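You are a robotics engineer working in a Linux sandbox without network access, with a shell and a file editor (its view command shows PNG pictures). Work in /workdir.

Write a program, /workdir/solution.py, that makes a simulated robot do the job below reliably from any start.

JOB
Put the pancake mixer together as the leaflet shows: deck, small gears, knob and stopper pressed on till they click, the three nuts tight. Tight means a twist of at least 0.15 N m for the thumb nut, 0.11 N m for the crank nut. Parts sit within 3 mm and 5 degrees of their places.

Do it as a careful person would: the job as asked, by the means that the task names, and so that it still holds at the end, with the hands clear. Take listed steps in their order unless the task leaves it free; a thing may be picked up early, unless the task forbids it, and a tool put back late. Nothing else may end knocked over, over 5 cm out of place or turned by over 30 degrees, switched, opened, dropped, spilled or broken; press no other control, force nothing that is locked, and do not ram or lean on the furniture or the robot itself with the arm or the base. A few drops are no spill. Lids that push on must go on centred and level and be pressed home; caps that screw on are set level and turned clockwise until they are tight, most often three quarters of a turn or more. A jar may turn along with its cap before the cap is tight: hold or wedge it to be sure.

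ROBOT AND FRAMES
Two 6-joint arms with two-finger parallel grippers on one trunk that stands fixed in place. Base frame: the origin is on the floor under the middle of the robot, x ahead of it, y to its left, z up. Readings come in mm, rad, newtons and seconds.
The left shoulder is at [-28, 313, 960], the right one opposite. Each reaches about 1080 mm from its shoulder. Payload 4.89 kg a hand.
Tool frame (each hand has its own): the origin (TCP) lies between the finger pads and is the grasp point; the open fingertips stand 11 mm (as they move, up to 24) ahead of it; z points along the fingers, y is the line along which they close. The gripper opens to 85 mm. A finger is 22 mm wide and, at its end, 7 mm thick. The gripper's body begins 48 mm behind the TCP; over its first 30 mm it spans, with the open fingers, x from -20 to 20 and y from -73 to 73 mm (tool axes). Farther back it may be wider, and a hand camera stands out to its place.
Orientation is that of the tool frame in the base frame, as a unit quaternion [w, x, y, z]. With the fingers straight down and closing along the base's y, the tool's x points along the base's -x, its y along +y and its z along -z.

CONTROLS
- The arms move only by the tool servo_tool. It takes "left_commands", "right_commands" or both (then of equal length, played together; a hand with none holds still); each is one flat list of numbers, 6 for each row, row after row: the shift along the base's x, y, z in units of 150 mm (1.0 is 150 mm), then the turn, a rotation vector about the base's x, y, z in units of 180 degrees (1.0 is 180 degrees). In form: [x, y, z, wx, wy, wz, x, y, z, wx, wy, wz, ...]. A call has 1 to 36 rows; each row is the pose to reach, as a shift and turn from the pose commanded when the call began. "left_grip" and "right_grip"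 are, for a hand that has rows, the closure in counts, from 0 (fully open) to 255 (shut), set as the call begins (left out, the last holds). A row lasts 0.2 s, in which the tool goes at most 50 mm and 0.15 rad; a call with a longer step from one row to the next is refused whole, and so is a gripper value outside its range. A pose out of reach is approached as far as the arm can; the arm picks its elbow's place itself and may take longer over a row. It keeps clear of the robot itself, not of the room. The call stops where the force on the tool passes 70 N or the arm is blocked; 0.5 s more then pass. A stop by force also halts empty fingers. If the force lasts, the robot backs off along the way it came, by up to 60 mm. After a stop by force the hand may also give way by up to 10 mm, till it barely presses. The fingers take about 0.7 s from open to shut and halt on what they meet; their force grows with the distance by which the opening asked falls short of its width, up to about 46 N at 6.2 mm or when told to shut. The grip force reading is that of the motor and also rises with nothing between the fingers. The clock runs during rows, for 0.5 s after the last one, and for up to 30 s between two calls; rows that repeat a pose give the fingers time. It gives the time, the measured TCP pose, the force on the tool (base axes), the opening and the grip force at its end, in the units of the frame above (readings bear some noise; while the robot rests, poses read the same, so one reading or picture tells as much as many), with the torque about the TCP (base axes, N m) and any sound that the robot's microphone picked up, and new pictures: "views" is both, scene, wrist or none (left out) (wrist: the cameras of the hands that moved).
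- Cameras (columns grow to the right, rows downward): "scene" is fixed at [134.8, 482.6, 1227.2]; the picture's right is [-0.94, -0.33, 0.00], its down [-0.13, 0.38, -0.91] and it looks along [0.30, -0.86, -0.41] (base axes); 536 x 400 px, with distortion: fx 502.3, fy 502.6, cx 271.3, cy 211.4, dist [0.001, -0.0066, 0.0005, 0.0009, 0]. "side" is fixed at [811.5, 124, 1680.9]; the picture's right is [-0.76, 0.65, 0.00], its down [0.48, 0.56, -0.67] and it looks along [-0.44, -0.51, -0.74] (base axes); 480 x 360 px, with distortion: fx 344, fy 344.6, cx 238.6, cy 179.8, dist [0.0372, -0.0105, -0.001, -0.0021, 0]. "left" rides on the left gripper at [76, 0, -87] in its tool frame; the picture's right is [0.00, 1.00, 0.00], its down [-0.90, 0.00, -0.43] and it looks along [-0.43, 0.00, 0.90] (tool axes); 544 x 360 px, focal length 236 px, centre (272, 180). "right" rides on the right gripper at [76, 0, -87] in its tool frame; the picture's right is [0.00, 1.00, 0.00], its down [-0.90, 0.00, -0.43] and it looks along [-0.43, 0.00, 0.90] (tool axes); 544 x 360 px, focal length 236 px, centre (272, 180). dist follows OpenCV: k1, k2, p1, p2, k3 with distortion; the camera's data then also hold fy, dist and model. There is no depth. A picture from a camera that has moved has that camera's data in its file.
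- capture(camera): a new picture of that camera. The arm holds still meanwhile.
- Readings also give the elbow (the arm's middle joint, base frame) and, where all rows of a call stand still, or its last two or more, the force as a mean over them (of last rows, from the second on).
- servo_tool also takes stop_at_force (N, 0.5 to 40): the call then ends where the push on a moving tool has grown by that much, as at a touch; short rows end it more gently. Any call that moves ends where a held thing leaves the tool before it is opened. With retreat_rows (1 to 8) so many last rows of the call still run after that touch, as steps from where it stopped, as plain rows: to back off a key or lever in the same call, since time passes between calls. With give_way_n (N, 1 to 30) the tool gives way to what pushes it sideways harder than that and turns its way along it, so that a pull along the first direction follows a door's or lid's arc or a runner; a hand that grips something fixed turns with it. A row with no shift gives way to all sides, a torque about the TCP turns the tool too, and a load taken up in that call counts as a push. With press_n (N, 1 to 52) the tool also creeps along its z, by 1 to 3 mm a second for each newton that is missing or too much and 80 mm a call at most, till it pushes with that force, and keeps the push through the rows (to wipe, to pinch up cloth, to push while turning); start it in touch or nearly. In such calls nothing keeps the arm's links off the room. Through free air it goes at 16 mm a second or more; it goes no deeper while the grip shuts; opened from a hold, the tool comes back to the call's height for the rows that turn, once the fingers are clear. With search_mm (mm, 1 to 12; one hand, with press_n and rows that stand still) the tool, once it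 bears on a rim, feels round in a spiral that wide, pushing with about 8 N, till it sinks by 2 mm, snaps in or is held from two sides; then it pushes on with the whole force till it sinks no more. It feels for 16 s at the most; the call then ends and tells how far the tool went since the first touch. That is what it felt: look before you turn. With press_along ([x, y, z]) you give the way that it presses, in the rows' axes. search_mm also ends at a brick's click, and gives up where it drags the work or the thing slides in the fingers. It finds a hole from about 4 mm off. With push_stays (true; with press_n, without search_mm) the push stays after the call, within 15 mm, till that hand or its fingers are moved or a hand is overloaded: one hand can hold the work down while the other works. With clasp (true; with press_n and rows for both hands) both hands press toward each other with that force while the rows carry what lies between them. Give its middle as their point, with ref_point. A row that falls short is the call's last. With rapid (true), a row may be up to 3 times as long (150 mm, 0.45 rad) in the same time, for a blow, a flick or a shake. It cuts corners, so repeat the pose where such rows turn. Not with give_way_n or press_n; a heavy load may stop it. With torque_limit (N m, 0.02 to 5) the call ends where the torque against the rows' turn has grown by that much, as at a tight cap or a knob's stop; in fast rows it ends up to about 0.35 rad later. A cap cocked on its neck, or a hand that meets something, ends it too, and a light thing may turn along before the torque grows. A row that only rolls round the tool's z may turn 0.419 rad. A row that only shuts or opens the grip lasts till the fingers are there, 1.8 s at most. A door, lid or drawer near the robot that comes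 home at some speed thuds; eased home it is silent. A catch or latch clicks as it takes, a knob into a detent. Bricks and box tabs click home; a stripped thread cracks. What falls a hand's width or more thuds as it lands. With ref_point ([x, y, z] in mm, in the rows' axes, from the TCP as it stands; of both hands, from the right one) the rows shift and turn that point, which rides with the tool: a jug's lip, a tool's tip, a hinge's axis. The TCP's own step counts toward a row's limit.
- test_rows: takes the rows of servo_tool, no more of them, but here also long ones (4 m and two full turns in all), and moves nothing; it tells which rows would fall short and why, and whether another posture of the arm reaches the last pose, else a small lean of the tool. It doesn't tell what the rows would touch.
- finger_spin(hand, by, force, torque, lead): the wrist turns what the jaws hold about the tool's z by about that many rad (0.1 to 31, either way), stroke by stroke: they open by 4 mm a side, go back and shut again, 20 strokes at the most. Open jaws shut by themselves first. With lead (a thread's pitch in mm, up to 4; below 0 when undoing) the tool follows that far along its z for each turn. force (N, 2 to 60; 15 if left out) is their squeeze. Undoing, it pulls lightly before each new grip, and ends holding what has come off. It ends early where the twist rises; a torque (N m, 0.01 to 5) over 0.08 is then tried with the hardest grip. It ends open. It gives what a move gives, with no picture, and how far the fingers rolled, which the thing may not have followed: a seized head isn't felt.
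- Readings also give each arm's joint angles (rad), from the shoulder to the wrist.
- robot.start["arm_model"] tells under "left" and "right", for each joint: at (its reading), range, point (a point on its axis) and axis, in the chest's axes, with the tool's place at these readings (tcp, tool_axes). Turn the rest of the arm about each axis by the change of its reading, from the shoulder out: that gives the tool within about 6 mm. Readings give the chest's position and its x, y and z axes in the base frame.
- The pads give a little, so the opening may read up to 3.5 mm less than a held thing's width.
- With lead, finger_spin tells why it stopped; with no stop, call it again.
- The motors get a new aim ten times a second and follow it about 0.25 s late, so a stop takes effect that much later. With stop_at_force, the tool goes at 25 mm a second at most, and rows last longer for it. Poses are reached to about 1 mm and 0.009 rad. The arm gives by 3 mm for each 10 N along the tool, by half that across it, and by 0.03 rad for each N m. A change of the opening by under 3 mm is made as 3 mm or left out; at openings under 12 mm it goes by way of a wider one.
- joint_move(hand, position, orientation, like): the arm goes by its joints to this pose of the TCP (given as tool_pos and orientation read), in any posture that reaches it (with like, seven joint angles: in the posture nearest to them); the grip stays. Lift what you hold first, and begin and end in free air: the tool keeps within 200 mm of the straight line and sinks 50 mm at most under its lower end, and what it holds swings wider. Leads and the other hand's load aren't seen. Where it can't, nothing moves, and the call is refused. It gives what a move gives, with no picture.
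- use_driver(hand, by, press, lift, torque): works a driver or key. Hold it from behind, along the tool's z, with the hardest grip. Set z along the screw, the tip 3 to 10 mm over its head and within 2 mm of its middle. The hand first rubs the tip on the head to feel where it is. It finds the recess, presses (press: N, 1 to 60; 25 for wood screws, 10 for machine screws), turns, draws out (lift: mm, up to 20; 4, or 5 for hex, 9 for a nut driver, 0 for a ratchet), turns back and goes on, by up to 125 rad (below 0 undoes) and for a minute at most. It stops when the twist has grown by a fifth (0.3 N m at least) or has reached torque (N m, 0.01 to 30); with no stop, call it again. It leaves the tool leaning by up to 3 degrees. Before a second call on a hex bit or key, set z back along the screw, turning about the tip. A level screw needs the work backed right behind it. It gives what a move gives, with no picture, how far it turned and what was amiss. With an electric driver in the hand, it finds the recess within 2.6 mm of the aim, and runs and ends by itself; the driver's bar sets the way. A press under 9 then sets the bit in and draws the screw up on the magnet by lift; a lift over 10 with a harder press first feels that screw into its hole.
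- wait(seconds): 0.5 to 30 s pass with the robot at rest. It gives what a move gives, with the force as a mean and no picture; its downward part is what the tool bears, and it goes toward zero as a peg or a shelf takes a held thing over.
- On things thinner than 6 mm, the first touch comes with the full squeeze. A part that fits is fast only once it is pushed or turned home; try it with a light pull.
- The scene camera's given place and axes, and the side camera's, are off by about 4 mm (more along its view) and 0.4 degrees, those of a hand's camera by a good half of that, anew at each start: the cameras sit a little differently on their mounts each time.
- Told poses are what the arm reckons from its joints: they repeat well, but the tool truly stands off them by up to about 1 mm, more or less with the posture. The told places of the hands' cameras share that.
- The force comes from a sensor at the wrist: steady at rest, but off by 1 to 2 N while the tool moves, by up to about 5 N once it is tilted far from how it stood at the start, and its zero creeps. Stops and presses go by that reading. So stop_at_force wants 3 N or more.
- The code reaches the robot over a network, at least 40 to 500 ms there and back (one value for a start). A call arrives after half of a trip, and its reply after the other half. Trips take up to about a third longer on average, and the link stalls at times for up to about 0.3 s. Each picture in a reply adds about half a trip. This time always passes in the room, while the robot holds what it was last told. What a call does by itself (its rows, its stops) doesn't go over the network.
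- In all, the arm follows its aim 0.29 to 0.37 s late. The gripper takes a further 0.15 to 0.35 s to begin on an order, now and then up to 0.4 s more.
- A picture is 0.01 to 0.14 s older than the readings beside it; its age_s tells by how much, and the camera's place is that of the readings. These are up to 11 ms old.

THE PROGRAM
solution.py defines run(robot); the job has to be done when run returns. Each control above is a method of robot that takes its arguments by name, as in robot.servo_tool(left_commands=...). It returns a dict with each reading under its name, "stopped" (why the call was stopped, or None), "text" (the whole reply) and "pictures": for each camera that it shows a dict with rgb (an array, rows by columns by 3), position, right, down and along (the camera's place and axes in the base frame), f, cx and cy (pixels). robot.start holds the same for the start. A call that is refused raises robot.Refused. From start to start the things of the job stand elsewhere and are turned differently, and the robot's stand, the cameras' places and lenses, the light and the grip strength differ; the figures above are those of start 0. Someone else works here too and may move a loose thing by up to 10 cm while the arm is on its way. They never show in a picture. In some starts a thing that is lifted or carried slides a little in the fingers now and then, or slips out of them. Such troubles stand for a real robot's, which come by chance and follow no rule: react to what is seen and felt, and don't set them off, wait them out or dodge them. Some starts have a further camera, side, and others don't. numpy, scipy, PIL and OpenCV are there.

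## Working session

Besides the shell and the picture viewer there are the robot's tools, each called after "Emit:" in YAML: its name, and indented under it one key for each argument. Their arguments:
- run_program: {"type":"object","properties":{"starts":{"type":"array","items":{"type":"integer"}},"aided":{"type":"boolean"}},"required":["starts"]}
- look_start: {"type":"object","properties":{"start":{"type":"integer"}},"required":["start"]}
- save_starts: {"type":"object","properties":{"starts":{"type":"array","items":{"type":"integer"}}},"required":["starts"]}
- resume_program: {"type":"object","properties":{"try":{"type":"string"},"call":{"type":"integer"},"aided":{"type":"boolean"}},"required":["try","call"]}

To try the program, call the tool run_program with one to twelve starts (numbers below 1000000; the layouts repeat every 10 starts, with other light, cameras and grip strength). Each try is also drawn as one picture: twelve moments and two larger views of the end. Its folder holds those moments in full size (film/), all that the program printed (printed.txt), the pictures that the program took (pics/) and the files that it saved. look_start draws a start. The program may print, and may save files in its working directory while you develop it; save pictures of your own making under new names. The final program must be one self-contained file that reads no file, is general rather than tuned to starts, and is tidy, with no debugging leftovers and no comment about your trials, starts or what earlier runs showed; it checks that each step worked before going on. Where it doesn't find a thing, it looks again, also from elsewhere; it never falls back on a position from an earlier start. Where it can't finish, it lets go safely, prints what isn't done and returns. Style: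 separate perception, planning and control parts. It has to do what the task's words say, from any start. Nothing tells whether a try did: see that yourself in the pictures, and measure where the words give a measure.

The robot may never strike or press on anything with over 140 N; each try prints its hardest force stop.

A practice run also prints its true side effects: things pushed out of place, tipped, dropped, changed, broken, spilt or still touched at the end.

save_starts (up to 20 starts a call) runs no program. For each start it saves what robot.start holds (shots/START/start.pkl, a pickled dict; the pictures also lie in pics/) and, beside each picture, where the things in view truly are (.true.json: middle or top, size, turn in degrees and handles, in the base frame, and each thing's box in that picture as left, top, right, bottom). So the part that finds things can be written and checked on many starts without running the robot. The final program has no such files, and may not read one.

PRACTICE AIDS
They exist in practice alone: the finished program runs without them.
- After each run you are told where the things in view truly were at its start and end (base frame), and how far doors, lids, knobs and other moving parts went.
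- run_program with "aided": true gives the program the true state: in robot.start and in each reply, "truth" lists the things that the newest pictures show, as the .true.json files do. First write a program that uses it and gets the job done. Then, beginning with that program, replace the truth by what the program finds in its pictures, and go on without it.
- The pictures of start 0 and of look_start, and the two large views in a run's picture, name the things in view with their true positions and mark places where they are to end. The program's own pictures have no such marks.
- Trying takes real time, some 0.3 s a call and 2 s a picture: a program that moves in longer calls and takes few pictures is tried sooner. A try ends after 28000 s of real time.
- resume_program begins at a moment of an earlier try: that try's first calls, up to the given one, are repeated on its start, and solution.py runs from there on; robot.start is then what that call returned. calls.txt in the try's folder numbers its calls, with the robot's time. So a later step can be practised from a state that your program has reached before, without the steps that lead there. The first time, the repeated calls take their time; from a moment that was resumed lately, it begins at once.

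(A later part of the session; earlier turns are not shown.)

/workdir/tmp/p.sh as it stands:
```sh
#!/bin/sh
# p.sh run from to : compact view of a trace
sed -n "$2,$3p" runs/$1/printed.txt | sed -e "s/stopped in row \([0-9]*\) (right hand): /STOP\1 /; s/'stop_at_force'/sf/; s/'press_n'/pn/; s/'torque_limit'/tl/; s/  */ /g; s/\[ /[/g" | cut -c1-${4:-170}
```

Emit:
run_program:
  starts: [40,41,42,43,44,45,46,57,48,49]
  aided: true

```text
start 40: the program ran to its end; ended at 1708 s after 679 calls; force stops 0; side effects: none; picture: runs/019_start40/film.png
truly, at the start (base frame, mm): mixer bowl middle [429.0, -407.0, 792.0], turned -101.0 degrees; wire beater middle [624.0, -718.0, 756.0], turned -82.0 degrees; wire beater middle [344.0, -844.0, 802.0], turned -84.0 degrees; large gear wheel middle [544.0, -244.0, 774.0], turned 21.0 degrees; gear cover middle [346.0, -622.0, 767.0], turned -135.0 degrees; crank arm middle [507.0, -861.0, 762.0], turned -92.0 degrees; gear deck middle [528.0, -71.0, 785.0], turned 63.0 degrees; small gear middle [342.0, -14.0, 755.0], turned -117.0 degrees; small gear middle [355.0, -129.0, 755.0], turned 115.0 degrees; thumb nut middle [417.0, -756.0, 757.0], turned 124.0 degrees; thumb nut middle [401.0, -820.0, 757.0], turned -27.0 degrees; crank nut middle [462.0, -591.0, 757.0], turned 17.0 degrees; crank knob middle [481.0, -749.0, 764.0], turned 135.0 degrees; filler stopper middle [461.0, -257.0, 760.0], turned -154.0 degrees; plastic board middle [438.0, -147.0, 744.0], turned -94.0 degrees; plastic board middle [439.0, -720.0, 762.0], turned -90.0 degrees
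truly, at the end (base frame, mm): mixer bowl middle [429.0, -407.0, 792.0], turned -103.0 degrees; wire beater middle [453.0, -374.0, 815.0], turned 128.0 degrees; large gear wheel middle [428.0, -408.0, 875.0], turned 27.0 degrees; gear cover middle [429.0, -407.0, 868.0], turned -126.0 degrees; crank arm middle [407.0, -392.0, 901.0], turned 145.0 degrees; gear deck middle [429.0, -407.0, 874.0], turned 54.0 degrees; small gear middle [404.0, -442.0, 864.0], turned -126.0 degrees; small gear middle [453.0, -374.0, 864.0], turned 129.0 degrees; thumb nut middle [469.0, -351.0, 883.0], turned 114.0 degrees; thumb nut middle [388.0, -464.0, 883.0], turned -37.0 degrees; crank nut middle [462.0, -591.0, 757.0], turned 17.0 degrees; crank knob middle [429.0, -764.0, 764.0], turned 133.0 degrees; filler stopper middle [477.0, -442.0, 855.0], turned -160.0 degrees; leaflet middle [700.0, -456.0, 873.0], turned -91.0 degrees; plastic board middle [438.0, -147.0, 744.0], turned -94.0 degrees; plastic board middle [439.0, -720.0, 762.0], turned -90.0 degrees
 take crank arm band 0 pitch 0 off 0 depth 4.5 open 44 goal [ 429.  -408.3  889.5] tilt 5
[1586 #627]     take {} [ 427.5 -407.6  913.9] roll 0.27 F [-0.3  0.4 -0.1] tq 0.000 op 29.7  
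[1590 #630]     lower_into {'stop_at_force': 5.0} [ 429.2 -408.   913.2] roll 0.31 F [-0.5 -0.6  1.3] tq 0.010 op 29.7 stopped in row 4 (right hand): the for 
[1590 #630]       at [0.2 0.2 1.5]
[1592 #631]   lowered [0.2 0.2 1.5]
[1614 #639]   assembly True 3 moved [0.0, -0.1] 0.0 q 0.60  true +0.4 +1.1 -0.0 tilt 0 yaw 54
[1614 #639] on seat True crank arm [ 407.1 -393.1  901.3] tilt 6.3 yaw 144.7 | true -0.1 +1.1 -0.3 tilt 6 yaw 145 q 0.63 in deck [ 0.2 -0.3 52.5] 90.6
[1614 #639] CHECK crank arm False
[1614 #639] ADVANCE crank arm (resume call 640)
[1614 #639] take crank arm band 0 pitch 0 off 0 depth 4.5 open 44 goal [ 429.  -408.2  890.1] tilt 6
[1630 #645]     take {} [ 426.7 -406.9  915.3] roll 0.28 F [-0.4  0.4  0.4] tq 0.000 op 29.7  
[1635 #648]     lower_into {'stop_at_force': 5.0} [ 428.8 -408.   914.6] roll 0.28 F [ 0.3  0.7 -0.1] tq 0.000 op 29.7 stopped in row 4 (right hand): the for 
[1635 #648]       at [0.  0.4 2. ]
[1637 #649]     press {'press_n': 8} [ 429.  -408.1  914.7] roll 0.29 F [-0.7  1.9  8.4] tq 0.010 op 29.7  
[1638 #650]   lowered [0.1 0.  2.1]
[1660 #658]   assembly True 3 moved [0.0, 0.0] 0.1 q 0.63  true +0.3 +1.1 -0.0 tilt 0 yaw 54
[1660 #658] on seat True crank arm [ 407.2 -392.9  901.7] tilt 5.8 yaw 144.4 | true -0.2 +0.9 -1.7 tilt 6 yaw 145 q 0.62 in deck [ 0.2 -0.2 52.7] 90.3
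[1660 #658] CHECK crank arm False
[1660 #658] ADVANCE crank arm (resume call 659)
[1660 #658] take crank arm band 0 pitch 0 off 0 depth 4.5 open 44 goal [ 429.  -408.1  890.2] tilt 6
[1676 #664]     take {} [ 426.7 -407.9  914.1] roll 0.27 F [0.4 1.  0.2] tq 0.010 op 30.0  
[1680 #667]     lower_into {'stop_at_force': 5.0} [ 429.1 -408.   913.6] roll 0.27 F [-1.1 -0.5  0.4] tq -0.010 op 30.0 stopped in row 3 (right hand): the for 
[1680 #667]       at [0.  0.5 2.4]
[1682 #668]     press {'press_n': 8} [ 429.3 -408.   913.6] roll 0.27 F [-2.5 -0.2  8.4] tq 0.000 op 30.0  
[1683 #669]   lowered [-0.5  0.   2.2]
[1705 #677]   assembly True 3 moved [-0.1, 0.1] -0.2 q 0.59  true +0.4 +1.0 -0.0 tilt 0 yaw 54
[1705 #677] on seat True crank arm [ 406.9 -393.2  901.5] tilt 5.5 yaw 144.7 | true +0.1 +1.2 -0.5 tilt 6 yaw 145 q 0.60 in deck [-0.2 -0.2 52.5] 90.7
[1705 #677] CHECK crank arm False
Giving up: the crank arm could not be fitted. Not done: crank arm, crank nut, knob

start 41: the simulator could not run this start; take another

start 42: the simulator could not run this start; take another

start 43: the program ran to its end; ended at 1103 s after 385 calls; force stops 0; side effects: none; picture: runs/019_start43/film.png
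truly, at the start (base frame, mm): mixer bowl middle [577.0, -442.0, 792.0], turned -2.0 degrees; wire beater middle [579.0, -620.0, 802.0], turned -90.0 degrees; wire beater middle [677.0, -820.0, 756.0], turned 102.0 degrees; large gear wheel middle [394.0, -295.0, 765.0], turned -24.0 degrees; gear cover middle [363.0, -632.0, 764.0], turned -90.0 degrees; crank arm middle [490.0, -862.0, 762.0], turned 77.0 degrees; gear deck middle [522.0, -3.0, 784.0], turned -15.0 degrees; small gear middle [370.0, -8.0, 755.0], turned 81.0 degrees; small gear middle [377.0, -191.0, 755.0], turned 78.0 degrees; thumb nut middle [436.0, -636.0, 757.0], turned -9.0 degrees; thumb nut middle [445.0, -728.0, 757.0], turned -123.0 degrees; crank nut middle [503.0, -697.0, 757.0], turned 65.0 degrees; crank knob middle [635.0, -721.0, 753.0], turned -104.0 degrees; filler stopper middle [446.0, -136.0, 760.0], turned 25.0 degrees; plastic board middle [471.0, -143.0, 744.0], turned -96.0 degrees; plastic board middle [489.0, -720.0, 762.0], turned -90.0 degrees
truly, at the end (base frame, mm): mixer bowl middle [577.0, -442.0, 792.0], turned -2.0 degrees; wire beater middle [598.0, -478.0, 815.0], turned -84.0 degrees; wire beater middle [534.0, -217.0, 765.0], turned -139.0 degrees; large gear wheel middle [394.0, -295.0, 765.0], turned -24.0 degrees; gear cover middle [363.0, -632.0, 764.0], turned -90.0 degrees; crank arm middle [490.0, -862.0, 762.0], turned 77.0 degrees; gear deck middle [577.0, -442.0, 874.0], turned -60.0 degrees; small gear middle [370.0, -8.0, 755.0], turned 81.0 degrees; small gear middle [377.0, -191.0, 755.0], turned 78.0 degrees; thumb nut middle [436.0, -636.0, 757.0], turned -9.0 degrees; thumb nut middle [445.0, -728.0, 757.0], turned -123.0 degrees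; crank nut middle [503.0, -697.0, 757.0], turned 65.0 degrees; crank knob middle [635.0, -721.0, 753.0], turned -104.0 degrees; filler stopper middle [525.0, -472.0, 855.0], turned -20.0 degrees; plastic board middle [471.0, -143.0, 744.0], turned -96.0 degrees
er met something on its way down.
[ 885 #311]   SLID 1.5 beater [ 520.2 -208.9  804.6] tilt 84.0 yaw 33.2 | true +0.8 -1.1 +0.4 tilt 84 yaw -138
[ 892 #314]     put_down {'stop_at_force': 5.0} [ 478.6 -155.5  774.7] roll -1.50 F [-1.   5.1  0.3] tq -0.300 op 9.6 stopped in row 7 (right hand): the for 
[ 895 #316] ADVANCE beater (resume call 317)
[ 913 #322] inspect True beater [ 520.9 -209.4  764.3] tilt 86.4 yaw 35.1 | true +1.1 -0.6 +0.7 tilt 87 yaw -139 merits [88.7]
[ 913 #322] take beater band 0 pitch 30 off 4 depth 3.0 open 24 goal [ 598.3 -478.3  762.5] tilt 0
[ 939 #328]     take {} [ 478.9 -156.1  774.9] roll -1.50 F [-0.7  5.5  0.2] tq -0.370 op 9.9  
[ 953 #333]     sink {'stop_at_force': 6.0} [ 600.9 -484.5  990.8] roll -2.55 F [-0.7  0.4  0.4] tq -0.050 op 9.6 stopped in row 15 (right hand): the fo 
Trying again: the beater met something on its way down.
[ 972 #340]     put_down {'stop_at_force': 5.0} [ 479.5 -155.2  774.5] roll -1.47 F [-0.9  3.8  0.8] tq -0.210 op 9.6 stopped in row 8 (right hand): the for 
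[ 976 #342] ADVANCE beater (resume call 343)
[ 994 #348] inspect True beater [ 520.8 -209.4  764.3] tilt 86.4 yaw 34.5 | true +1.2 -0.6 +0.7 tilt 87 yaw -140 merits [86.9]
[ 994 #348] take beater band 0 pitch 30 off 4 depth 3.0 open 24 goal [ 598.3 -478.3  762.5] tilt 0
[1018 #354]     take {} [ 480.5 -154.8  775.4] roll -1.48 F [-0.2  4.7  0.2] tq -0.300 op 9.6  
[1033 #359]     sink {'stop_at_force': 6.0} [ 600.9 -484.6  990.6] roll -2.55 F [-0.2 -0.8  0.4] tq 0.010 op 9.6 stopped in row 16 (right hand): the fo 
Trying again: the beater met something on its way down.
[1051 #366]     put_down {'stop_at_force': 5.0} [ 479.9 -155.   775.1] roll -1.47 F [0.  4.3 0.7] tq -0.290 op 9.6 stopped in row 7 (right hand): the for 
[1054 #368] ADVANCE beater (resume call 369)
[1072 #374] inspect True beater [ 521.2 -209.   764.3] tilt 86.4 yaw 35.4 | true -0.2 -2.0 +0.7 tilt 87 yaw -141 merits [79.2]
[1072 #374] take beater band 0 pitch 30 off 4 depth 3.0 open 24 goal [ 598.4 -478.3  762.5] tilt 0
[1097 #380]     take {} [ 479.4 -155.6  775.3] roll -1.51 F [-0.4  4.2  0.5] tq -0.270 op 9.9  
[1102 #383]     carry {} [ 479.  -155.5 1027.8] roll -1.52 F [-0.4  4.2 -0.4] tq -0.280 op 0.0 stopped in row 6 (right hand): the hel heard: thud
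Trying again: the beater has slipped out of the fingers.
Giving up: the beater could not be fitted. Not done: beater, beater, small gear, small gear, large gear, cover, thumb nut, thumb nut, crank arm, crank nut, knob

start 44: the simulator could not run this start; take another

start 45: the program ran to its end; ended at 280 s after 110 calls; force stops 0; side effects: none; picture: runs/019_start45/film.png
truly, at the start (base frame, mm): mixer bowl middle [609.0, -483.0, 792.0], turned 163.0 degrees; wire beater middle [819.0, -700.0, 756.0], turned 120.0 degrees; wire beater middle [662.0, -757.0, 802.0], turned 154.0 degrees; large gear wheel middle [516.0, -309.0, 769.0], turned 162.0 degrees; gear cover middle [566.0, -756.0, 767.0], turned -83.0 degrees; crank arm middle [620.0, -883.0, 763.0], turned 160.0 degrees; gear deck middle [774.0, -100.0, 783.0], turned 174.0 degrees; small gear middle [552.0, -94.0, 755.0], turned -88.0 degrees; small gear middle [521.0, -171.0, 751.0], turned -37.0 degrees; thumb nut middle [622.0, -677.0, 757.0], turned 82.0 degrees; thumb nut middle [759.0, -883.0, 757.0], turned 56.0 degrees; crank nut middle [529.0, -913.0, 753.0], turned 27.0 degrees; crank knob middle [717.0, -806.0, 764.0], turned -6.0 degrees; filler stopper middle [521.0, -230.0, 756.0], turned 50.0 degrees; plastic board middle [654.0, -190.0, 744.0], turned -88.0 degrees
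truly, at the end (base frame, mm): mixer bowl middle [609.0, -483.0, 792.0], turned 163.0 degrees; wire beater middle [819.0, -700.0, 756.0], turned 120.0 degrees; wire beater middle [662.0, -757.0, 802.0], turned 154.0 degrees; large gear wheel middle [516.0, -309.0, 769.0], turned 162.0 degrees; gear cover middle [566.0, -756.0, 767.0], turned -83.0 degrees; crank arm middle [620.0, -883.0, 763.0], turned 160.0 degrees; gear deck middle [774.0, -100.0, 783.0], turned 174.0 degrees; small gear middle [552.0, -94.0, 755.0], turned -88.0 degrees; small gear middle [521.0, -171.0, 751.0], turned -37.0 degrees; thumb nut middle [622.0, -677.0, 757.0], turned 82.0 degrees; thumb nut middle [759.0, -883.0, 757.0], turned 56.0 degrees; crank nut middle [529.0, -913.0, 753.0], turned 27.0 degrees; crank knob middle [717.0, -806.0, 764.0], turned -6.0 degrees; filler stopper middle [521.0, -230.0, 756.0], turned 50.0 degrees; plastic board middle [654.0, -190.0, 744.0], turned -88.0 degrees; leaflet middle [927.0, -446.0, 873.0], turned -97.0 degrees
Giving up: the deck was not found. Not done: deck, stopper, beater, beater, small gear, small gear, large gear, cover, thumb nut, thumb nut, crank arm, crank nut, knob

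start 46: the simulator could not run this start; take another

start 57: the simulator could not run this start; take another

start 48: the program ran to its end; ended at 1785 s after 725 calls; force stops 0; side effects: none; picture: runs/019_start48/film.png
truly, at the start (base frame, mm): mixer bowl middle [484.0, -484.0, 792.0], turned 97.0 degrees; wire beater middle [599.0, -692.0, 802.0], turned -97.0 degrees; wire beater middle [489.0, -844.0, 802.0], turned -86.0 degrees; large gear wheel middle [424.0, -290.0, 774.0], turned 160.0 degrees; gear cover middle [425.0, -733.0, 767.0], turned -97.0 degrees; crank arm middle [511.0, -913.0, 763.0], turned 167.0 degrees; gear deck middle [532.0, -111.0, 785.0], turned -159.0 degrees; small gear middle [496.0, -280.0, 755.0], turned 100.0 degrees; small gear middle [335.0, -142.0, 746.0], turned 38.0 degrees; thumb nut middle [512.0, -771.0, 757.0], turned 26.0 degrees; thumb nut middle [594.0, -895.0, 757.0], turned -169.0 degrees; crank nut middle [366.0, -891.0, 757.0], turned -163.0 degrees; crank knob middle [544.0, -822.0, 764.0], turned 25.0 degrees; filler stopper middle [593.0, -342.0, 756.0], turned -177.0 degrees; plastic board middle [483.0, -191.0, 744.0], turned -93.0 degrees
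truly, at the end (base frame, mm): mixer bowl middle [477.0, -484.0, 792.0], turned 99.0 degrees; wire beater middle [455.0, -448.0, 815.0], turned -81.0 degrees; wire beater middle [498.0, -520.0, 815.0], turned -55.0 degrees; large gear wheel middle [477.0, -484.0, 875.0], turned 140.0 degrees; gear cover middle [477.0, -484.0, 868.0], turned -58.0 degrees; crank arm middle [455.0, -498.0, 902.0], turned -148.0 degrees; gear deck middle [477.0, -484.0, 874.0], turned 121.0 degrees; small gear middle [455.0, -448.0, 864.0], turned 76.0 degrees; small gear middle [498.0, -520.0, 864.0], turned -14.0 degrees; thumb nut middle [441.0, -424.0, 883.0], turned 37.0 degrees; thumb nut middle [513.0, -544.0, 883.0], turned -160.0 degrees; crank nut middle [477.0, -484.0, 909.0], turned -41.0 degrees; crank knob middle [430.0, -514.0, 914.0], turned 46.0 degrees; filler stopper middle [528.0, -453.0, 855.0], turned -79.0 degrees; plastic board middle [498.0, -781.0, 762.0], turned -97.0 degrees; leaflet middle [800.0, -448.0, 873.0], turned -86.0 degrees
in row 7 (right hand): the tor 
[1623 #661]     regrip {} [ 477.2 -484.5  928.7] roll -2.80 F [-0.3  0.   0.4] tq -0.010 op 24.4  
[1625 #662]     tighten {'press_n': 10} [ 477.2 -484.5  928.7] roll -2.70 F [-3.4  0.7 13.4] tq 0.200 op 24.4  
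[1626 #663]     tighten {'press_n': 10} [ 477.2 -484.5  928.7] roll -2.64 F [-2.2  0.6  8.3] tq 0.200 op 24.4  
[1648 #672]   assembly True 3 moved [-0.7, -1.4] -0.0 q 0.65  true -0.2 +0.9 +0.0 tilt 0 yaw 121
[1648 #672] on seat True crank nut [ 476.9 -484.4  908.4] tilt 0.4 yaw 121.6 | true +0.1 +0.4 +0.6 tilt 0 yaw -41 q 0.53 in deck [ 0.6  0.  63. ] 0.0
[1648 #672] CHECK crank nut True
The crank nut is in place.
[1648 #672] ADVANCE knob (resume call 673)
[1666 #678]   assembly True 3 moved [-0.2, 0.9] -0.3 q 0.58  true -0.0 +0.1 +0.0 tilt 0 yaw 121
[1666 #678] crank crank arm [ 453.  -493.1  901.5] tilt 2.2 yaw -160.1 | true +0.0 +0.1 +0.5 tilt 2 yaw -160 in deck 78.6
[1666 #678] swing crank arm 11.4
[1680 #683]     swing {} [ 424.2 -503.1  926.1] roll -0.96 F [-0.6  0.1  0.4] tq 0.000 op 10.0  
[1700 #692]   assembly True 3 moved [-0.1, 0.1] 0.1 q 0.65  true +0.1 -0.0 +0.0 tilt 0 yaw 121
[1700 #692] crank crank arm [ 455.1 -497.6  901.7] tilt 2.1 yaw -149.0 | true -0.1 -0.4 +0.3 tilt 2 yaw -149 in deck 89.6
[1720 #698] inspect True knob [ 543.8 -822.2  763.5] tilt 0.0 yaw -0.1 | true +0.2 +0.2 +0.5 tilt 0 yaw 25 merits [112.4]
[1720 #698] take knob band 0 pitch 0 off 0 depth 9.0 open 40.5 goal [ 429.7 -512.8  898.7] tilt 2
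[1733 #703]     take {} [ 544.1 -822.1  782.2] roll -0.12 F [-0.4  0.2  0.1] tq -0.010 op 26.4  
[1754 #712]     lower_into {'stop_at_force': 5.0} [ 429.4 -514.2  932.9] roll -0.13 F [-0.8  0.4  1.8] tq -0.020 op 26.4 stopped in row 12 (right hand): the fo 
[1754 #712]       at [-0.2  0.1  0.6]
[1756 #713]     press {'press_n': 15} [ 429.8 -515.   932.1] roll -0.13 F [-2.3  0.8 15.4] tq -0.020 op 26.0  
[1758 #714]     press {'press_n': 30} [ 430.2 -514.7  924.2] roll -0.13 F [-3.7 -1.3 19.8] tq -0.050 op 25.6  heard: snap
[1759 #715]   lowered [ 0.8 -0.4 -7.7]
[1780 #723]   assembly True 3 moved [-0.1, -0.0] -0.2 q 0.67  true -0.0 +0.2 +0.0 tilt 0 yaw 121
[1780 #723] crank crank arm [ 455.2 -498.2  902. ] tilt 2.0 yaw -148.1 | true -0.2 +0.2 -0.0 tilt 2 yaw -148 in deck 90.7
[1780 #723] on seat True knob [ 430.1 -513.6  912.7] tilt 2.2 yaw 16.9 | true -0.1 -0.4 +1.3 tilt 2 yaw 46 q 0.74 in deck [-0.6 54.8 60.4] -104.3
[1780 #723] CHECK knob True
The knob is in place.
The mixer is put together.

start 49: the simulator could not run this start; take another
```

```bash
cd /workdir; ls runs | grep 019; ls runs/019_start41 2>/dev/null; cat runs/019_start41/printed.txt 2>/dev/null | tail -3 | cut -c1-200; echo; tmp/p.sh 019_start43 1 75 175 | grep -v " at \["; free -m
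```

```text
019_start40
019_start41
019_start42
019_start43
019_start44
019_start45
019_start46
019_start48
019_start49
019_start57
pics
printed.txt
solution.py

[166 #72] stock [('deck', 6), ('cover', 7), ('large gear', 0), ('crank arm', 12), ('beater', 0), ('beater', 86), ('knob', 87), ('stopper', 0), ('small gear', 0), ('small gear'
[166 #72] ADVANCE deck (resume call 73)
[214 #78] assembly True 3 moved [-0.2, -0.5] -0.0 q 0.48 true -0.1 +0.2 -0.5 tilt 0 yaw -2
[234 #84] inspect True deck [522.1 -3.2 784.4] tilt 6.4 yaw -15.4 | true -0.1 +0.2 -0.4 tilt 6 yaw -15 merits [93.1]
[234 #84] take deck band 0 pitch 0 off 0 depth 15.0 open 26 goal [577.2 -442.2 837.5] tilt 0
[248 #89] take {} [522.9 -2.8 787.3] roll 0.04 F [0. 0.6 -0.3] tq 0.000 op 11.5 
[258 #93] SLID 2.7 deck [577.1 -442.7 930.8] tilt 0.1 yaw -60.6 | true -0.1 -0.3 +0.2 tilt 0 yaw -60
[268 #97] lower_into {sf: 5.0} [577.7 -442.4 881. ] roll -0.05 F [0.2 -0.1 0.1] tq 0.000 op 11.5 STOP11 the fo 
[270 #98] press {pn: 15} [577.9 -442.4 880.8] roll -0.05 F [0. 1.4 11.4] tq -0.020 op 11.5 
[272 #99] press {pn: 30} [577.8 -442.2 879.5] roll -0.05 F [-6.4 1.7 28.7] tq -0.010 op 11.5 heard: snap
[273 #100] lowered [0.3 0.2 -0.1]
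[297 #109] on seat True deck [577.2 -441.9 874.3] tilt 0.1 yaw -59.9 | true -0.2 -0.1 -0.3 tilt 0 yaw -60 q 0.64 in deck [0. -0. 0.] -0.0
[297 #109] CHECK deck True
The deck is in place.
[297 #109] ADVANCE stopper (resume call 110)
[315 #115] inspect True stopper [445.7 -135.7 760.2] tilt 0.0 yaw -0.2 | true +0.3 -0.3 -0.2 tilt 0 yaw 25 merits [113.8]
[315 #115] take stopper band 0 pitch 0 off 0 depth 5.5 open 30 goal [525.4 -472.1 842.5] tilt 0
[329 #120] take {} [446.1 -135.5 784.2] roll 0.09 F [-0.3 -0.1 -0.3] tq 0.000 op 15.7 
[349 #128] lower_into {sf: 5.0} [526.3 -472.2 879.7] roll 0.12 F [-0.5 0.5 0.8] tq 0.010 op 15.7 STOP11 the fo 
[351 #129] press {pn: 15} [526.4 -472.3 879.5] roll 0.12 F [-2. -0.7 14.2] tq 0.000 op 15.7 
[353 #130] press {pn: 30} [525.9 -472.2 878.2] roll 0.12 F [-5.9 -1.4 29.5] tq 0.010 op 15.7 heard: snap
[354 #131] lowered [0.2 -0. 0.1]
[373 #139] assembly True 3 moved [0.0, -0.0] 0.0 q 0.60 true -0.3 +0.0 -0.0 tilt 0 yaw -60
[373 #139] on seat True stopper [525.5 -472.1 853.6] tilt 2.0 yaw -44.8 | true -0.5 +0.1 +1.4 tilt 0 yaw -20 q 0.64 in deck [0.2 -60.2 4.6] 15.0
[373 #139] CHECK stopper True
The stopper is in place.
[373 #139] ADVANCE beater (resume call 140)
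[392 #145] inspect True beater [579.2 -619.7 801.7] tilt 0.0 yaw 0.0 | true -0.2 -0.3 +0.3 tilt 0 yaw -90 merits [104.7]
[392 #145] take beater band 0 pitch 0 off 0 depth 4.5 open 24 goal [598.4 -478.4 762.5] tilt 0
[406 #150] take {} [579. -619.6 869.5] roll -0.08 F [-0.3 -0.1 -0.3] tq -0.010 op 9.9 
[426 #158] lower_into {sf: 5.0} [597.8 -478.5 910.4] roll 0.15 F [-0.4 0.5 0.1] tq 0.000 op 0.0 STOP17 the he 
[428 #159] press {pn: 7} [597.7 -478.3 897.9] roll 0.15 F [0.2 0.2 0.5] tq 0.000 op 0.0 
Trying again: the beater has slipped out of the fingers.
[430 #160] ADVANCE beater (resume call 161)
[449 #166] assembly True 3 moved [0.1, 0.0] -0.0 q 0.54 true -0.4 -0.1 -0.0 tilt 0 yaw -60
[466 #172] inspect True beater [678.4 -820.3 755.6] tilt 86.4 yaw -60.6 | true -1.4 +0.3 +0.4 tilt 86 yaw 102 merits [100.5]
[466 #172] take beater band 1 pitch 105 off 0 depth 10.0 open 49.6 goal [555.7 -244.4 764. ] tilt 86
[482 #177] take {} [711.2 -815.4 770.9] roll -0.94 F [0.3 1. 0.6] tq -0.070 op 36.0 
[501 #184] put_down {sf: 5.0} [497.9 -180.2 780. ] roll -2.24 F [-0.3 -0.2 -1.3] tq -0.020 op 36.0 STOP9 the for 
[505 #186] ADVANCE beater (resume call 187)
[521 #192] inspect True beater [519.3 -205.5 764.3] tilt 86.4 yaw 37.5 | true +0.7 -0.5 +0.7 tilt 86 yaw -135 merits [86.9]
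[521 #192] take beater band 0 pitch 30 off 4 depth 3.0 open 24 goal [598.5 -478.3 762.5] tilt 0
[546 #198] take {} [475.2 -154. 774.7] roll -1.56 F [-0.2 3.9 0.3] tq -0.330 op 9.9 
[560 #203] sink {sf: 6.0} [601.4 -483.6 990.6] roll -2.58 F [-0.4 -0.9 0. ] tq -0.060 op 9.9 STOP15 the fo 
Trying again: the beater met something on its way down.
[579 #210] put_down {sf: 5.0} [475.9 -153.2 774.6] roll -1.56 F [-0.6 4.9 -0.2] tq -0.340 op 9.9 STOP8 the for 
[582 #212] ADVANCE beater (resume call 213)
[599 #218] inspect True beater [520.7 -205.2 764.3] tilt 86.4 yaw 37.7 | true +1.3 +0.2 +0.7 tilt 86 yaw -134 merits [88.5]
[599 #218] take beater band 0 pitch 30 off 4 depth 3.0 open 24 goal [598.4 -478.2 762.5] tilt 0
[623 #224] take {} [476.6 -153.8 774.7] roll -1.58 F [0.1 3.8 0.1] tq -0.320 op 9.9 
[638 #229] sink {sf: 6.0} [601.3 -483.6 990.7] roll -2.59 F [0.3 -0.8 -0.2] tq -0.030 op 9.9 STOP15 the fo 
Trying again: the beater met something on its way down.
[656 #236] put_down {sf: 5.0} [476.1 -154. 774.4] roll -1.58 F [-0.8 5.1 0.4] tq -0.330 op 9.9 STOP7 the for 
[660 #238] ADVANCE beater (resume call 239)
[677 #244] inspect True beater [520.5 -206. 764.3] tilt 86.4 yaw 37.3 | true +1.5 -0.0 +0.7 tilt 86 yaw -135 merits [85.3]
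[677 #244] take beater band 0 pitch 30 off 4 depth 3.0 open 24 goal [598.3 -478.3 762.5] tilt 0
[701 #250] take {} [477.4 -154.8 776.1] roll -1.58 F [-0.8 5.5 0.4] tq -0.380 op 9.9 
[716 #255] sink {sf: 6.0} [601.3 -484.9 990.7] roll -2.59 F [-0.6 -0.1 1.5] tq -0.030 op 9.9 STOP15 the fo 
Trying again: the beater met something on its way down.
[734 #262] put_down {sf: 5.0} [477.5 -154.7 775.8] roll -1.57 F [0.1 4.3 -0.6] tq -0.350 op 9.9 STOP7 the for 
[738 #264] ADVANCE beater (resume call 265)
[755 #270] inspect True beater [521.1 -207.1 764.3] tilt 86.4 yaw 36.7 | true +0.9 +0.1 +0.7 tilt 86 yaw -136 merits [89.1]
[755 #270] take beater band 0 pitch 30 off 4 depth 3.0 open 24 goal [598.3 -478.3 762.5] tilt 0
[779 #276] take {} [477.3 -154.8 775.9] roll -1.55 F [-0.3 4.1 1.2] tq -0.330 op 9.9 
[794 #281] sink {sf: 6.0} [601.6 -484.8 991. ] roll -2.56 F [-0.4 0.2 -0.6] tq -0.020 op 9.9 STOP15 the fo 
Trying again: the beater met something on its way down.
[805 #285] SLID 1.8 beater [520.3 -207.9 804.1] tilt 83.7 yaw 34.1 | true +0.7 -1.1 +0.9 tilt 84 yaw -137
[812 #288] put_down {sf: 5.0} [477.5 -154.9 774.4] roll -1.52 F [0.3 4.3 0. ] tq -0.370 op 9.9 STOP7 the for 
[815 #290] ADVANCE beater (resume call 291)
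[833 #296] inspect True beater [520.5 -208.6 764.3] tilt 86.4 yaw 35.6 | true +0.5 -0.4 +0.7 tilt 87 yaw -139 merits [87.6]
[833 #296] take beater band 0 pitch 30 off 4 depth 3.0 open 24 goal [598.3 -478.3 762.5] tilt 0
[859 #302] take {} [478.4 -155.7 775.7] roll -1.52 F [-1.1 4.8 -0.1] tq -0.270 op 9.6 
               total        used        free      shared  buff/cache   available
Mem:            3987         353        3668          13         179        3633
Swap:              0           0           0
```

```bash
cd /workdir; grep -n "Trying\|CHECK.*False" runs/019_start4[08]/printed.txt | cut -c1-140; n=$(grep -n "ADVANCE large gear" runs/019_start40/printed.txt | head -1 | cut -d: -f1);  tmp/p.sh 019_start40 $n $((n+95)) 160 | grep -v " at \[\|regrip\|stroke"
```

```text
runs/019_start40/printed.txt:195:[1345 #527] CHECK crank arm False
runs/019_start40/printed.txt:205:[1388 #545] CHECK crank arm False
runs/019_start40/printed.txt:215:[1434 #564] CHECK crank arm False
runs/019_start40/printed.txt:225:[1479 #583] CHECK crank arm False
runs/019_start40/printed.txt:235:[1524 #602] CHECK crank arm False
runs/019_start40/printed.txt:245:[1570 #621] CHECK crank arm False
runs/019_start40/printed.txt:254:[1614 #639] CHECK crank arm False
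runs/019_start40/printed.txt:264:[1660 #658] CHECK crank arm False
runs/019_start40/printed.txt:274:[1705 #677] CHECK crank arm False
runs/019_start48/printed.txt:102:Trying again: the large gear has slipped out of the fingers.
runs/019_start48/printed.txt:108:Trying again: the large gear has slipped out of the fingers.
runs/019_start48/printed.txt:125:Trying again: the cover has slid in the fingers.
[679 #261] ADVANCE large gear (resume call 262)
[696 #267] inspect True large gear [544. -245. 773.8] tilt 0.0 yaw 8.7 | true +0.0 +1.0 +0.2 tilt 0 yaw 21 merits [112.1]
[696 #267] take large gear band 0 pitch 0 off 0 depth 8.0 open 36 goal [430. -408.2 850. ] tilt 0
[711 #272] take {} [544. -245.4 794.9] roll -0.07 F [0.4 0.2 0.7] tq 0.010 op 21.6 
[732 #281] lower_into {sf: 5.0} [430.1 -408.3 896.1] roll -0.55 F [0.6 0.1 -0.3] tq 0.010 op 21.6 STOP13 the fo 
[734 #282] lowered [0.5 0.1 0. ]
[752 #291] assembly True 3 moved [-0.2, -0.1] 0.0 q 0.68 true +0.3 +1.2 -0.0 tilt 0 yaw 57
[752 #291] on seat True large gear [430.2 -408.2 875.8] tilt 0.2 yaw 12.2 | true -0.2 +0.2 -0.8 tilt 0 yaw 24 q 0.62 in deck [0.3 -0.4 13.3] -44.6
[752 #291] CHECK large gear True
The large gear is in place.
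[752 #291] ADVANCE cover (resume call 292)
[771 #297] inspect True cover [345.9 -622.5 767. ] tilt 0.0 yaw 44.8 | true +0.1 +0.5 +0.0 tilt 0 yaw -135 merits [120.5]
[771 #297] take cover band 0 pitch 0 off 0 depth 5.5 open 48 goal [429.7 -408.2 850. ] tilt 0
[785 #302] take {} [345.6 -622.6 798. ] roll -1.00 F [-0.2 0.1 3.4] tq 0.050 op 32.7 
[806 #311] lower_into {sf: 5.0} [429.5 -408.3 899.2] roll -0.54 F [-0.5 -0.4 0.4] tq 0.000 op 32.7 STOP13 the fo 
[807 #312] lowered [0.5 -0.2 -0.1]
[829 #320] assembly True 3 moved [0.1, -0.0] -0.1 q 0.47 true +0.1 +1.2 -0.0 tilt 0 yaw 57
[829 #320] on seat True cover [430.1 -408.5 868.4] tilt 0.4 yaw 56.7 | true -0.1 +1.5 -0.4 tilt 0 yaw -123 q 0.58 in deck [-0.1 -0.2 12.7] 0.1
[829 #320] CHECK cover True
The cover is in place.
[829 #320] ADVANCE thumb nut (resume call 321)
[849 #326] inspect True thumb nut [417.1 -756.4 756.7] tilt 0.0 yaw 0.0 | true -0.1 +0.4 +0.3 tilt 0 yaw 124 merits [109.3]
[849 #326] take thumb nut band 0 pitch 0 off 0 depth 5.5 open 38 goal [468.4 -349.7 875.2] tilt 0
[864 #331] take {} [417.7 -756.4 777.7] roll 0.02 F [0.3 0.8 1.1] tq 0.010 op 23.7 
[881 #339] lower_into {sf: 5.0} [468.1 -349.3 910.2] roll 0.69 F [0.9 1. 1. ] tq 0.030 op 23.7 STOP11 the fo 
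[881 #339] lowered [-0.3 0.6 6. ]
[997 #386] tighten {pn: 10} [469.6 -348.3 904.6] roll -2.70 F [-3.5 0.2 12.3] tq 0.180 op 24.3 
[998 #387] tighten {pn: 10} [469.6 -348.3 904.6] roll -2.64 F [-2.4 -0.4 8.4] tq 0.230 op 24.3 
[999 #388] tighten {pn: 10} [469.7 -348.2 904.6] roll -2.58 F [-1. -0.6 9.2] tq 0.250 op 24.3 
[1001 #389] tighten {pn: 10} [469.9 -348.2 904.6] roll -2.53 F [-1.2 -0.4 8.5] tq 0.310 op 24.3 
[1020 #398] assembly True 3 moved [-0.3, 2.4] -1.7 q 0.53 true +0.4 +0.8 -0.0 tilt 0 yaw 55
[1020 #398] on seat True thumb nut [469.9 -348.2 883.4] tilt 2.3 yaw 10.0 | true +0.1 +0.2 -0.4 tilt 0 yaw 115 q 0.66 in deck [70.5 -0.1 37.9] -45.0
[1020 #398] CHECK thumb nut True
The thumb nut is in place.
[1020 #398] ADVANCE thumb nut (resume call 399)
[1040 #404] inspect True thumb nut [401. -820.4 756.7] tilt 0.0 yaw 0.0 | true +0.0 +0.4 +0.3 tilt 0 yaw -27 merits [107.8 107.3]
[1040 #404] take thumb nut band 0 pitch 0 off 0 depth 5.5 open 38 goal [389.5 -463.1 875.2] tilt 0
[1056 #409] take {} [401.4 -820.4 777.2] roll -0.08 F [0.6 -0.8 0.9] tq 0.000 op 23.7 
[1074 #417] lower_into {sf: 5.0} [389.2 -463.8 909.8] roll 0.33 F [-0.3 -0.2 1.8] tq -0.030 op 23.1 STOP10 the fo 
[1074 #417] lowered [-0.8 -0.5 6.1]
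[1182 #464] tighten {pn: 10} [388.6 -465.4 903.5] roll -2.71 F [-1.6 -1.1 9.3] tq 0.110 op 23.7 
[1183 #465] tighten {pn: 10} [388.6 -465.5 903.4] roll -2.61 F [-1.9 -0.4 9.5] tq 0.240 op 23.1 
[1186 #466] tighten {pn: 10} [388.6 -465.5 903.3] roll -2.55 F [-2.1 -0.6 8.9] tq 0.190 op 23.1 
[1188 #467] tighten {pn: 10} [388.6 -465.5 903.3] roll -2.49 F [-2.8 -0.5 9.4] tq 0.330 op 23.1 
[1189 #468] tighten {pn: 10} [388.6 -465.5 903.2] roll -2.43 F [-2.3 0. 11.8] tq 0.320 op 23.1 
[1209 #477] assembly True 3 moved [-0.9, -1.8] -1.1 q 0.55 true +0.0 +0.7 -0.0 tilt 0 yaw 54
[1209 #477] on seat True thumb nut [387.5 -464.8 883.4] tilt 0.7 yaw 8.9 | true +0.5 +0.8 -0.4 tilt 0 yaw -37 q 0.69 in deck [-70.6 -0.1 37.9] -45.0
[1209 #477] CHECK thumb nut True
```

```bash
cd /workdir; wc -l src/*.py; cat tmp/p.sh; cat src/70_job.py
```

```text
   100 src/00_head.py
   164 src/10_shapes.py
    44 src/12_gripper.py
    95 src/15_parts.py
    34 src/17_steps.py
   167 src/20_fit.py
    41 src/22_camera.py
   104 src/24_colour.py
   115 src/26_room.py
   240 src/28_recognise.py
    88 src/40_kin.py
   154 src/42_scene.py
   189 src/44_grasp.py
   114 src/60_arm.py
   264 src/62_eyes.py
   222 src/64_hand.py
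   198 src/70_job.py
  2333 total
#!/bin/sh
# p.sh run from to : compact view of a trace
sed -n "$2,$3p" runs/$1/printed.txt | sed -e "s/stopped in row \([0-9]*\) (right hand): /STOP\1 /; s/'stop_at_force'/sf/; s/'press_n'/pn/; s/'torque_limit'/tl/; s/  */ /g; s/\[ /[/g" | cut -c1-${4:-170}


# ======================================================================================
# The job
# ======================================================================================


class Job:
    """Works through the steps. `begun` holds the parts that are on the mixer, `secured` the steps that clicked or are tight."""
    GOES = 10

    def __init__(self, robot):
        self.arm, self.scene = Arm(robot), Scene()
        self.planner = Planner(self.arm.kinematics, self.scene)
        self.grasps, self.lookout = GraspPlanner(self.planner), Lookout(self.arm, self.planner)
        self.hand = Hand(self.lookout)
        self.begun, self.secured, self.done = {}, set(), []

    def seat(self, step):
        return self.scene.of(step.on, True)[0].pose @ step.seat

    def goals(self, step):
        """The poses in which the part may sit. The deck is put on with its studs roughly along the row of boards."""
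        goals = [self.seat(step) @ level((0, 0, 0), yaw) for yaw in step.yaws]
        if step.kind is DECK:
            goals = [goal for goal in goals if abs(wrap(yaw_of(goal) - yaw_of(self.scene.row), np.pi)) < rad(35)]
        return goals

    def view_seat(self, step):
        """Looks at the mixer where the part goes."""
        focus = apply(self.seat(step), (0, 0, min(step.kind.shape.core[2], step.entry + 4)))
        views = self.lookout.view_assembly(focus)
        if step.on is CRANK:
            self.lookout.find_crank(views)
        return views

    def set_crank(self, step):
        """Turns the crank, by its pin or its knob, till it points away from the stopper."""
        crank, deck = self.scene.of(CRANK, True)[0], self.lookout.base()
        for _ in range(4):
            askew = wrap(yaw_of(deck.pose) + CRANK_BEARING - yaw_of(crank.pose))
            if abs(askew) < rad(2):
                return
            handle, by = self.begun.get(step, crank), np.clip(askew, -1.6, 1.6)
            goal = twisted(handle.pose, deck.pose[:3, 3], np.r_[0, 0, 0, by * EZ])
            transfer = self.grasps.transfer(handle, pin_grasps() if handle is crank else fitting_grasps(KNOB), [goal])
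            if transfer is None:
                raise Trouble("there is no room to turn the crank")
            self.lookout.assembly_views = []
            self.hand.swing(handle, transfer, deck.pose[:3, 3], by)
            self.view_seat(step)
        raise Trouble("the crank does not stay where it is turned")

    def plan_fitting(self, thing, step):
        """How to take the part straight to its seat, or None if it first has to be stood up within easy reach."""
        transfer = None
        if tilt_of(thing.pose) < rad(1) or step.kind in (DECK, COVER):
            transfer = self.grasps.transfer(thing, fitting_grasps(step.kind), self.goals(step))
        if transfer is None and step.kind is BEATER:
            transfer = self.grasps.transfer(thing, all_grasps(BEATER), [shifted(goal, 7 * EZ) for goal in self.goals(step)])
            if transfer:
                transfer.goal = shifted(transfer.goal, -7 * EZ)
        return transfer

    def plan_shifting(self, thing, step):
        """How to stand the part up on a board, or failing that, how to lay it down where the hand has room."""
        standing = [] if thing.kind is BEATER else self.grasps.standing_places(thing)
        if thing.shape.period > 1:
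            standing = [goal for goal in standing
                        if self.grasps.transfer(thing, fitting_grasps(thing.kind), self.goals(step), goal)]
        for goals in (standing, self.grasps.lying_places(thing)):
            transfer = self.grasps.transfer(thing, all_grasps(thing.kind), goals) if goals else None
            if transfer:
                return transfer
        raise Trouble(f"there is no room to take hold of the {thing.kind.name}")

    def bring(self, thing, transfer, step):
        """Takes the part to just above its seat; returns the seat as it is seen from there."""
        hand, lookout = self.hand, self.lookout
        turned = inverse(self.seat(step)) @ transfer.goal
        hand.take(thing, transfer)
        top = max(other.pose[2, 3] + other.shape.height for other in self.scene.assembly())
        views, slide = list(lookout.assembly_views), 0.0
        for move, height in ((hand.carry, top + 14 + hand.load.slack - self.seat(step)[2, 3]), (hand.sink, step.entry + 6)):
            move(shifted(self.seat(step) @ turned, height * EZ))
            views.append(lookout.look())
            slide += hand.follow_slide(views[-1])
            if slide > 4 and step.kind is not BEATER:
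                raise Trouble(f"the {step.kind.name} has slid in the fingers")
            if step.kind is not DECK and not lookout.follow_assembly(views, [hand.thing]):
                lookout.assembly_views = []
                raise Trouble("the mixer is no longer where it was seen")
        return self.seat(step) @ turned

    def fix(self, placed, step):
        """Lowers the held part into its seat, presses or screws it home, and lets go."""
        hand, arm = self.hand, self.arm
        arm.sounds.clear()
        self.lookout.assembly_views = []
        hand.lower_into(placed, step)
        if hand.screw(placed, step) if step.twist else arm.clicked():
            self.secured.add(step)
        height = max(hand.height_over(placed), 0)
        self.begun[step] = hand.let_go(fitted=True)
        self.begun[step].pose = shifted(placed, height * EZ)

    def finish(self, step):
        """Has another go at a part that is on its seat but not home."""
        thing, seat = self.begun[step], self.seat(step)
        if step.clicks and (thing.pose - seat)[2, 3] < step.caught:
            self.arm.sounds.clear()
            self.lookout.assembly_views = []
            self.hand.push(thing, self.grasps.pushing_pose(thing), (25, 38, 52))
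            if self.arm.clicked() or (thing.pose - seat)[2, 3] < 0.8:
                self.secured.add(step)
            return
        transfer = self.grasps.transfer(thing, fitting_grasps(step.kind), [])
        if transfer is None:
            raise Trouble(f"there is no room to take hold of the {step.kind.name} again")
        self.hand.take(thing, transfer)
        del self.begun[step]
        self.fix(min(self.goals(step), key=lambda goal: np.linalg.norm(turn_between(goal, thing.pose))), step)

    def check(self, step):
        """Looks at the part on the mixer; returns whether it is home. One that is off its seat counts as loose again."""
        thing = self.begun[step]
        views = self.lookout.views_around(thing.place, 220, 3) if step.kind is DECK else self.view_seat(step)
        there = self.lookout.find_on_seat(thing, views)
        off = inverse(self.seat(step)) @ thing.pose
        aside, height = np.hypot(*off[:2, 3]), off[2, 3]
        askew = min(abs(wrap(yaw_of(off) - yaw)) for yaw in step.yaws) if len(step.yaws) < 3 else 0.0
        if not there or aside > 5 or tilt_of(off) > rad(15):
            thing.fitted = False
            del self.begun[step]
            self.secured.discard(step)
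            return False
        if step.clicks or step.twist:
            home = step in self.secured and height < 2.5
        else:
            home = height < 2.2 and tilt_of(off) < rad(8 if step.kind is CRANK else 4.5) and askew < rad(3.5)
        if home and step.kind is DECK:
            thing.pose = levelled(thing, self.seat(step)[2, 3]).pose
            self.scene.of(BOWL)[0].pose[:2, 3] = thing.pose[:2, 3]
            self.lookout.assembly_views = views
        if home and step.on is CRANK:
            self.set_crank(step)
        return home

    def advance(self, step):
        """One go at a step; returns whether it is done."""
        if step in self.begun:
            self.finish(step)
            return self.check(step)
        if not self.lookout.assembly_views or step.on is CRANK:
            self.view_seat(step)
        if step.on is CRANK:
            self.set_crank(step)
        near = self.seat(step)[:3, 3] if self.hand.last_held is None else self.hand.last_held
        thing = self.lookout.locate(step.kind, near)
        transfer = self.plan_fitting(thing, step)
        if transfer is None:
            transfer = self.plan_shifting(thing, step)
            self.hand.take(thing, transfer)
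            self.hand.put_down(transfer.goal)
            return False
        self.fix(self.bring(thing, transfer, step), step)
        return self.check(step)

    def do(self, step):
        goes = self.GOES
        while goes > 0:
            goes -= 1
            try:
                if self.advance(step):
                    self.done.append(step)
                    print(f"The {step.kind.name} is in place.")
                    return
            except Trouble as trouble:
                print(f"Trying again: {trouble}.")
                self.hand.put_back()
                goes -= 3 * isinstance(trouble, Lost)
        raise Trouble(f"the {step.kind.name} could not be fitted")

    def run(self):
        try:
            self.scene.idle_arm = self.arm.park_left()
            self.lookout.take_stock()
            for step in STEPS:
                self.do(step)
            print("The mixer is put together.")
        except Trouble as trouble:
            print(f"Giving up: {trouble}. Not done:", ", ".join(step.kind.name for step in STEPS if step not in self.done))
        with contextlib.suppress(Trouble):
            self.arm.move(self.planner.raised(self.arm.tool, TABLE + 300))


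def run(robot):
    Job(robot).run()
```

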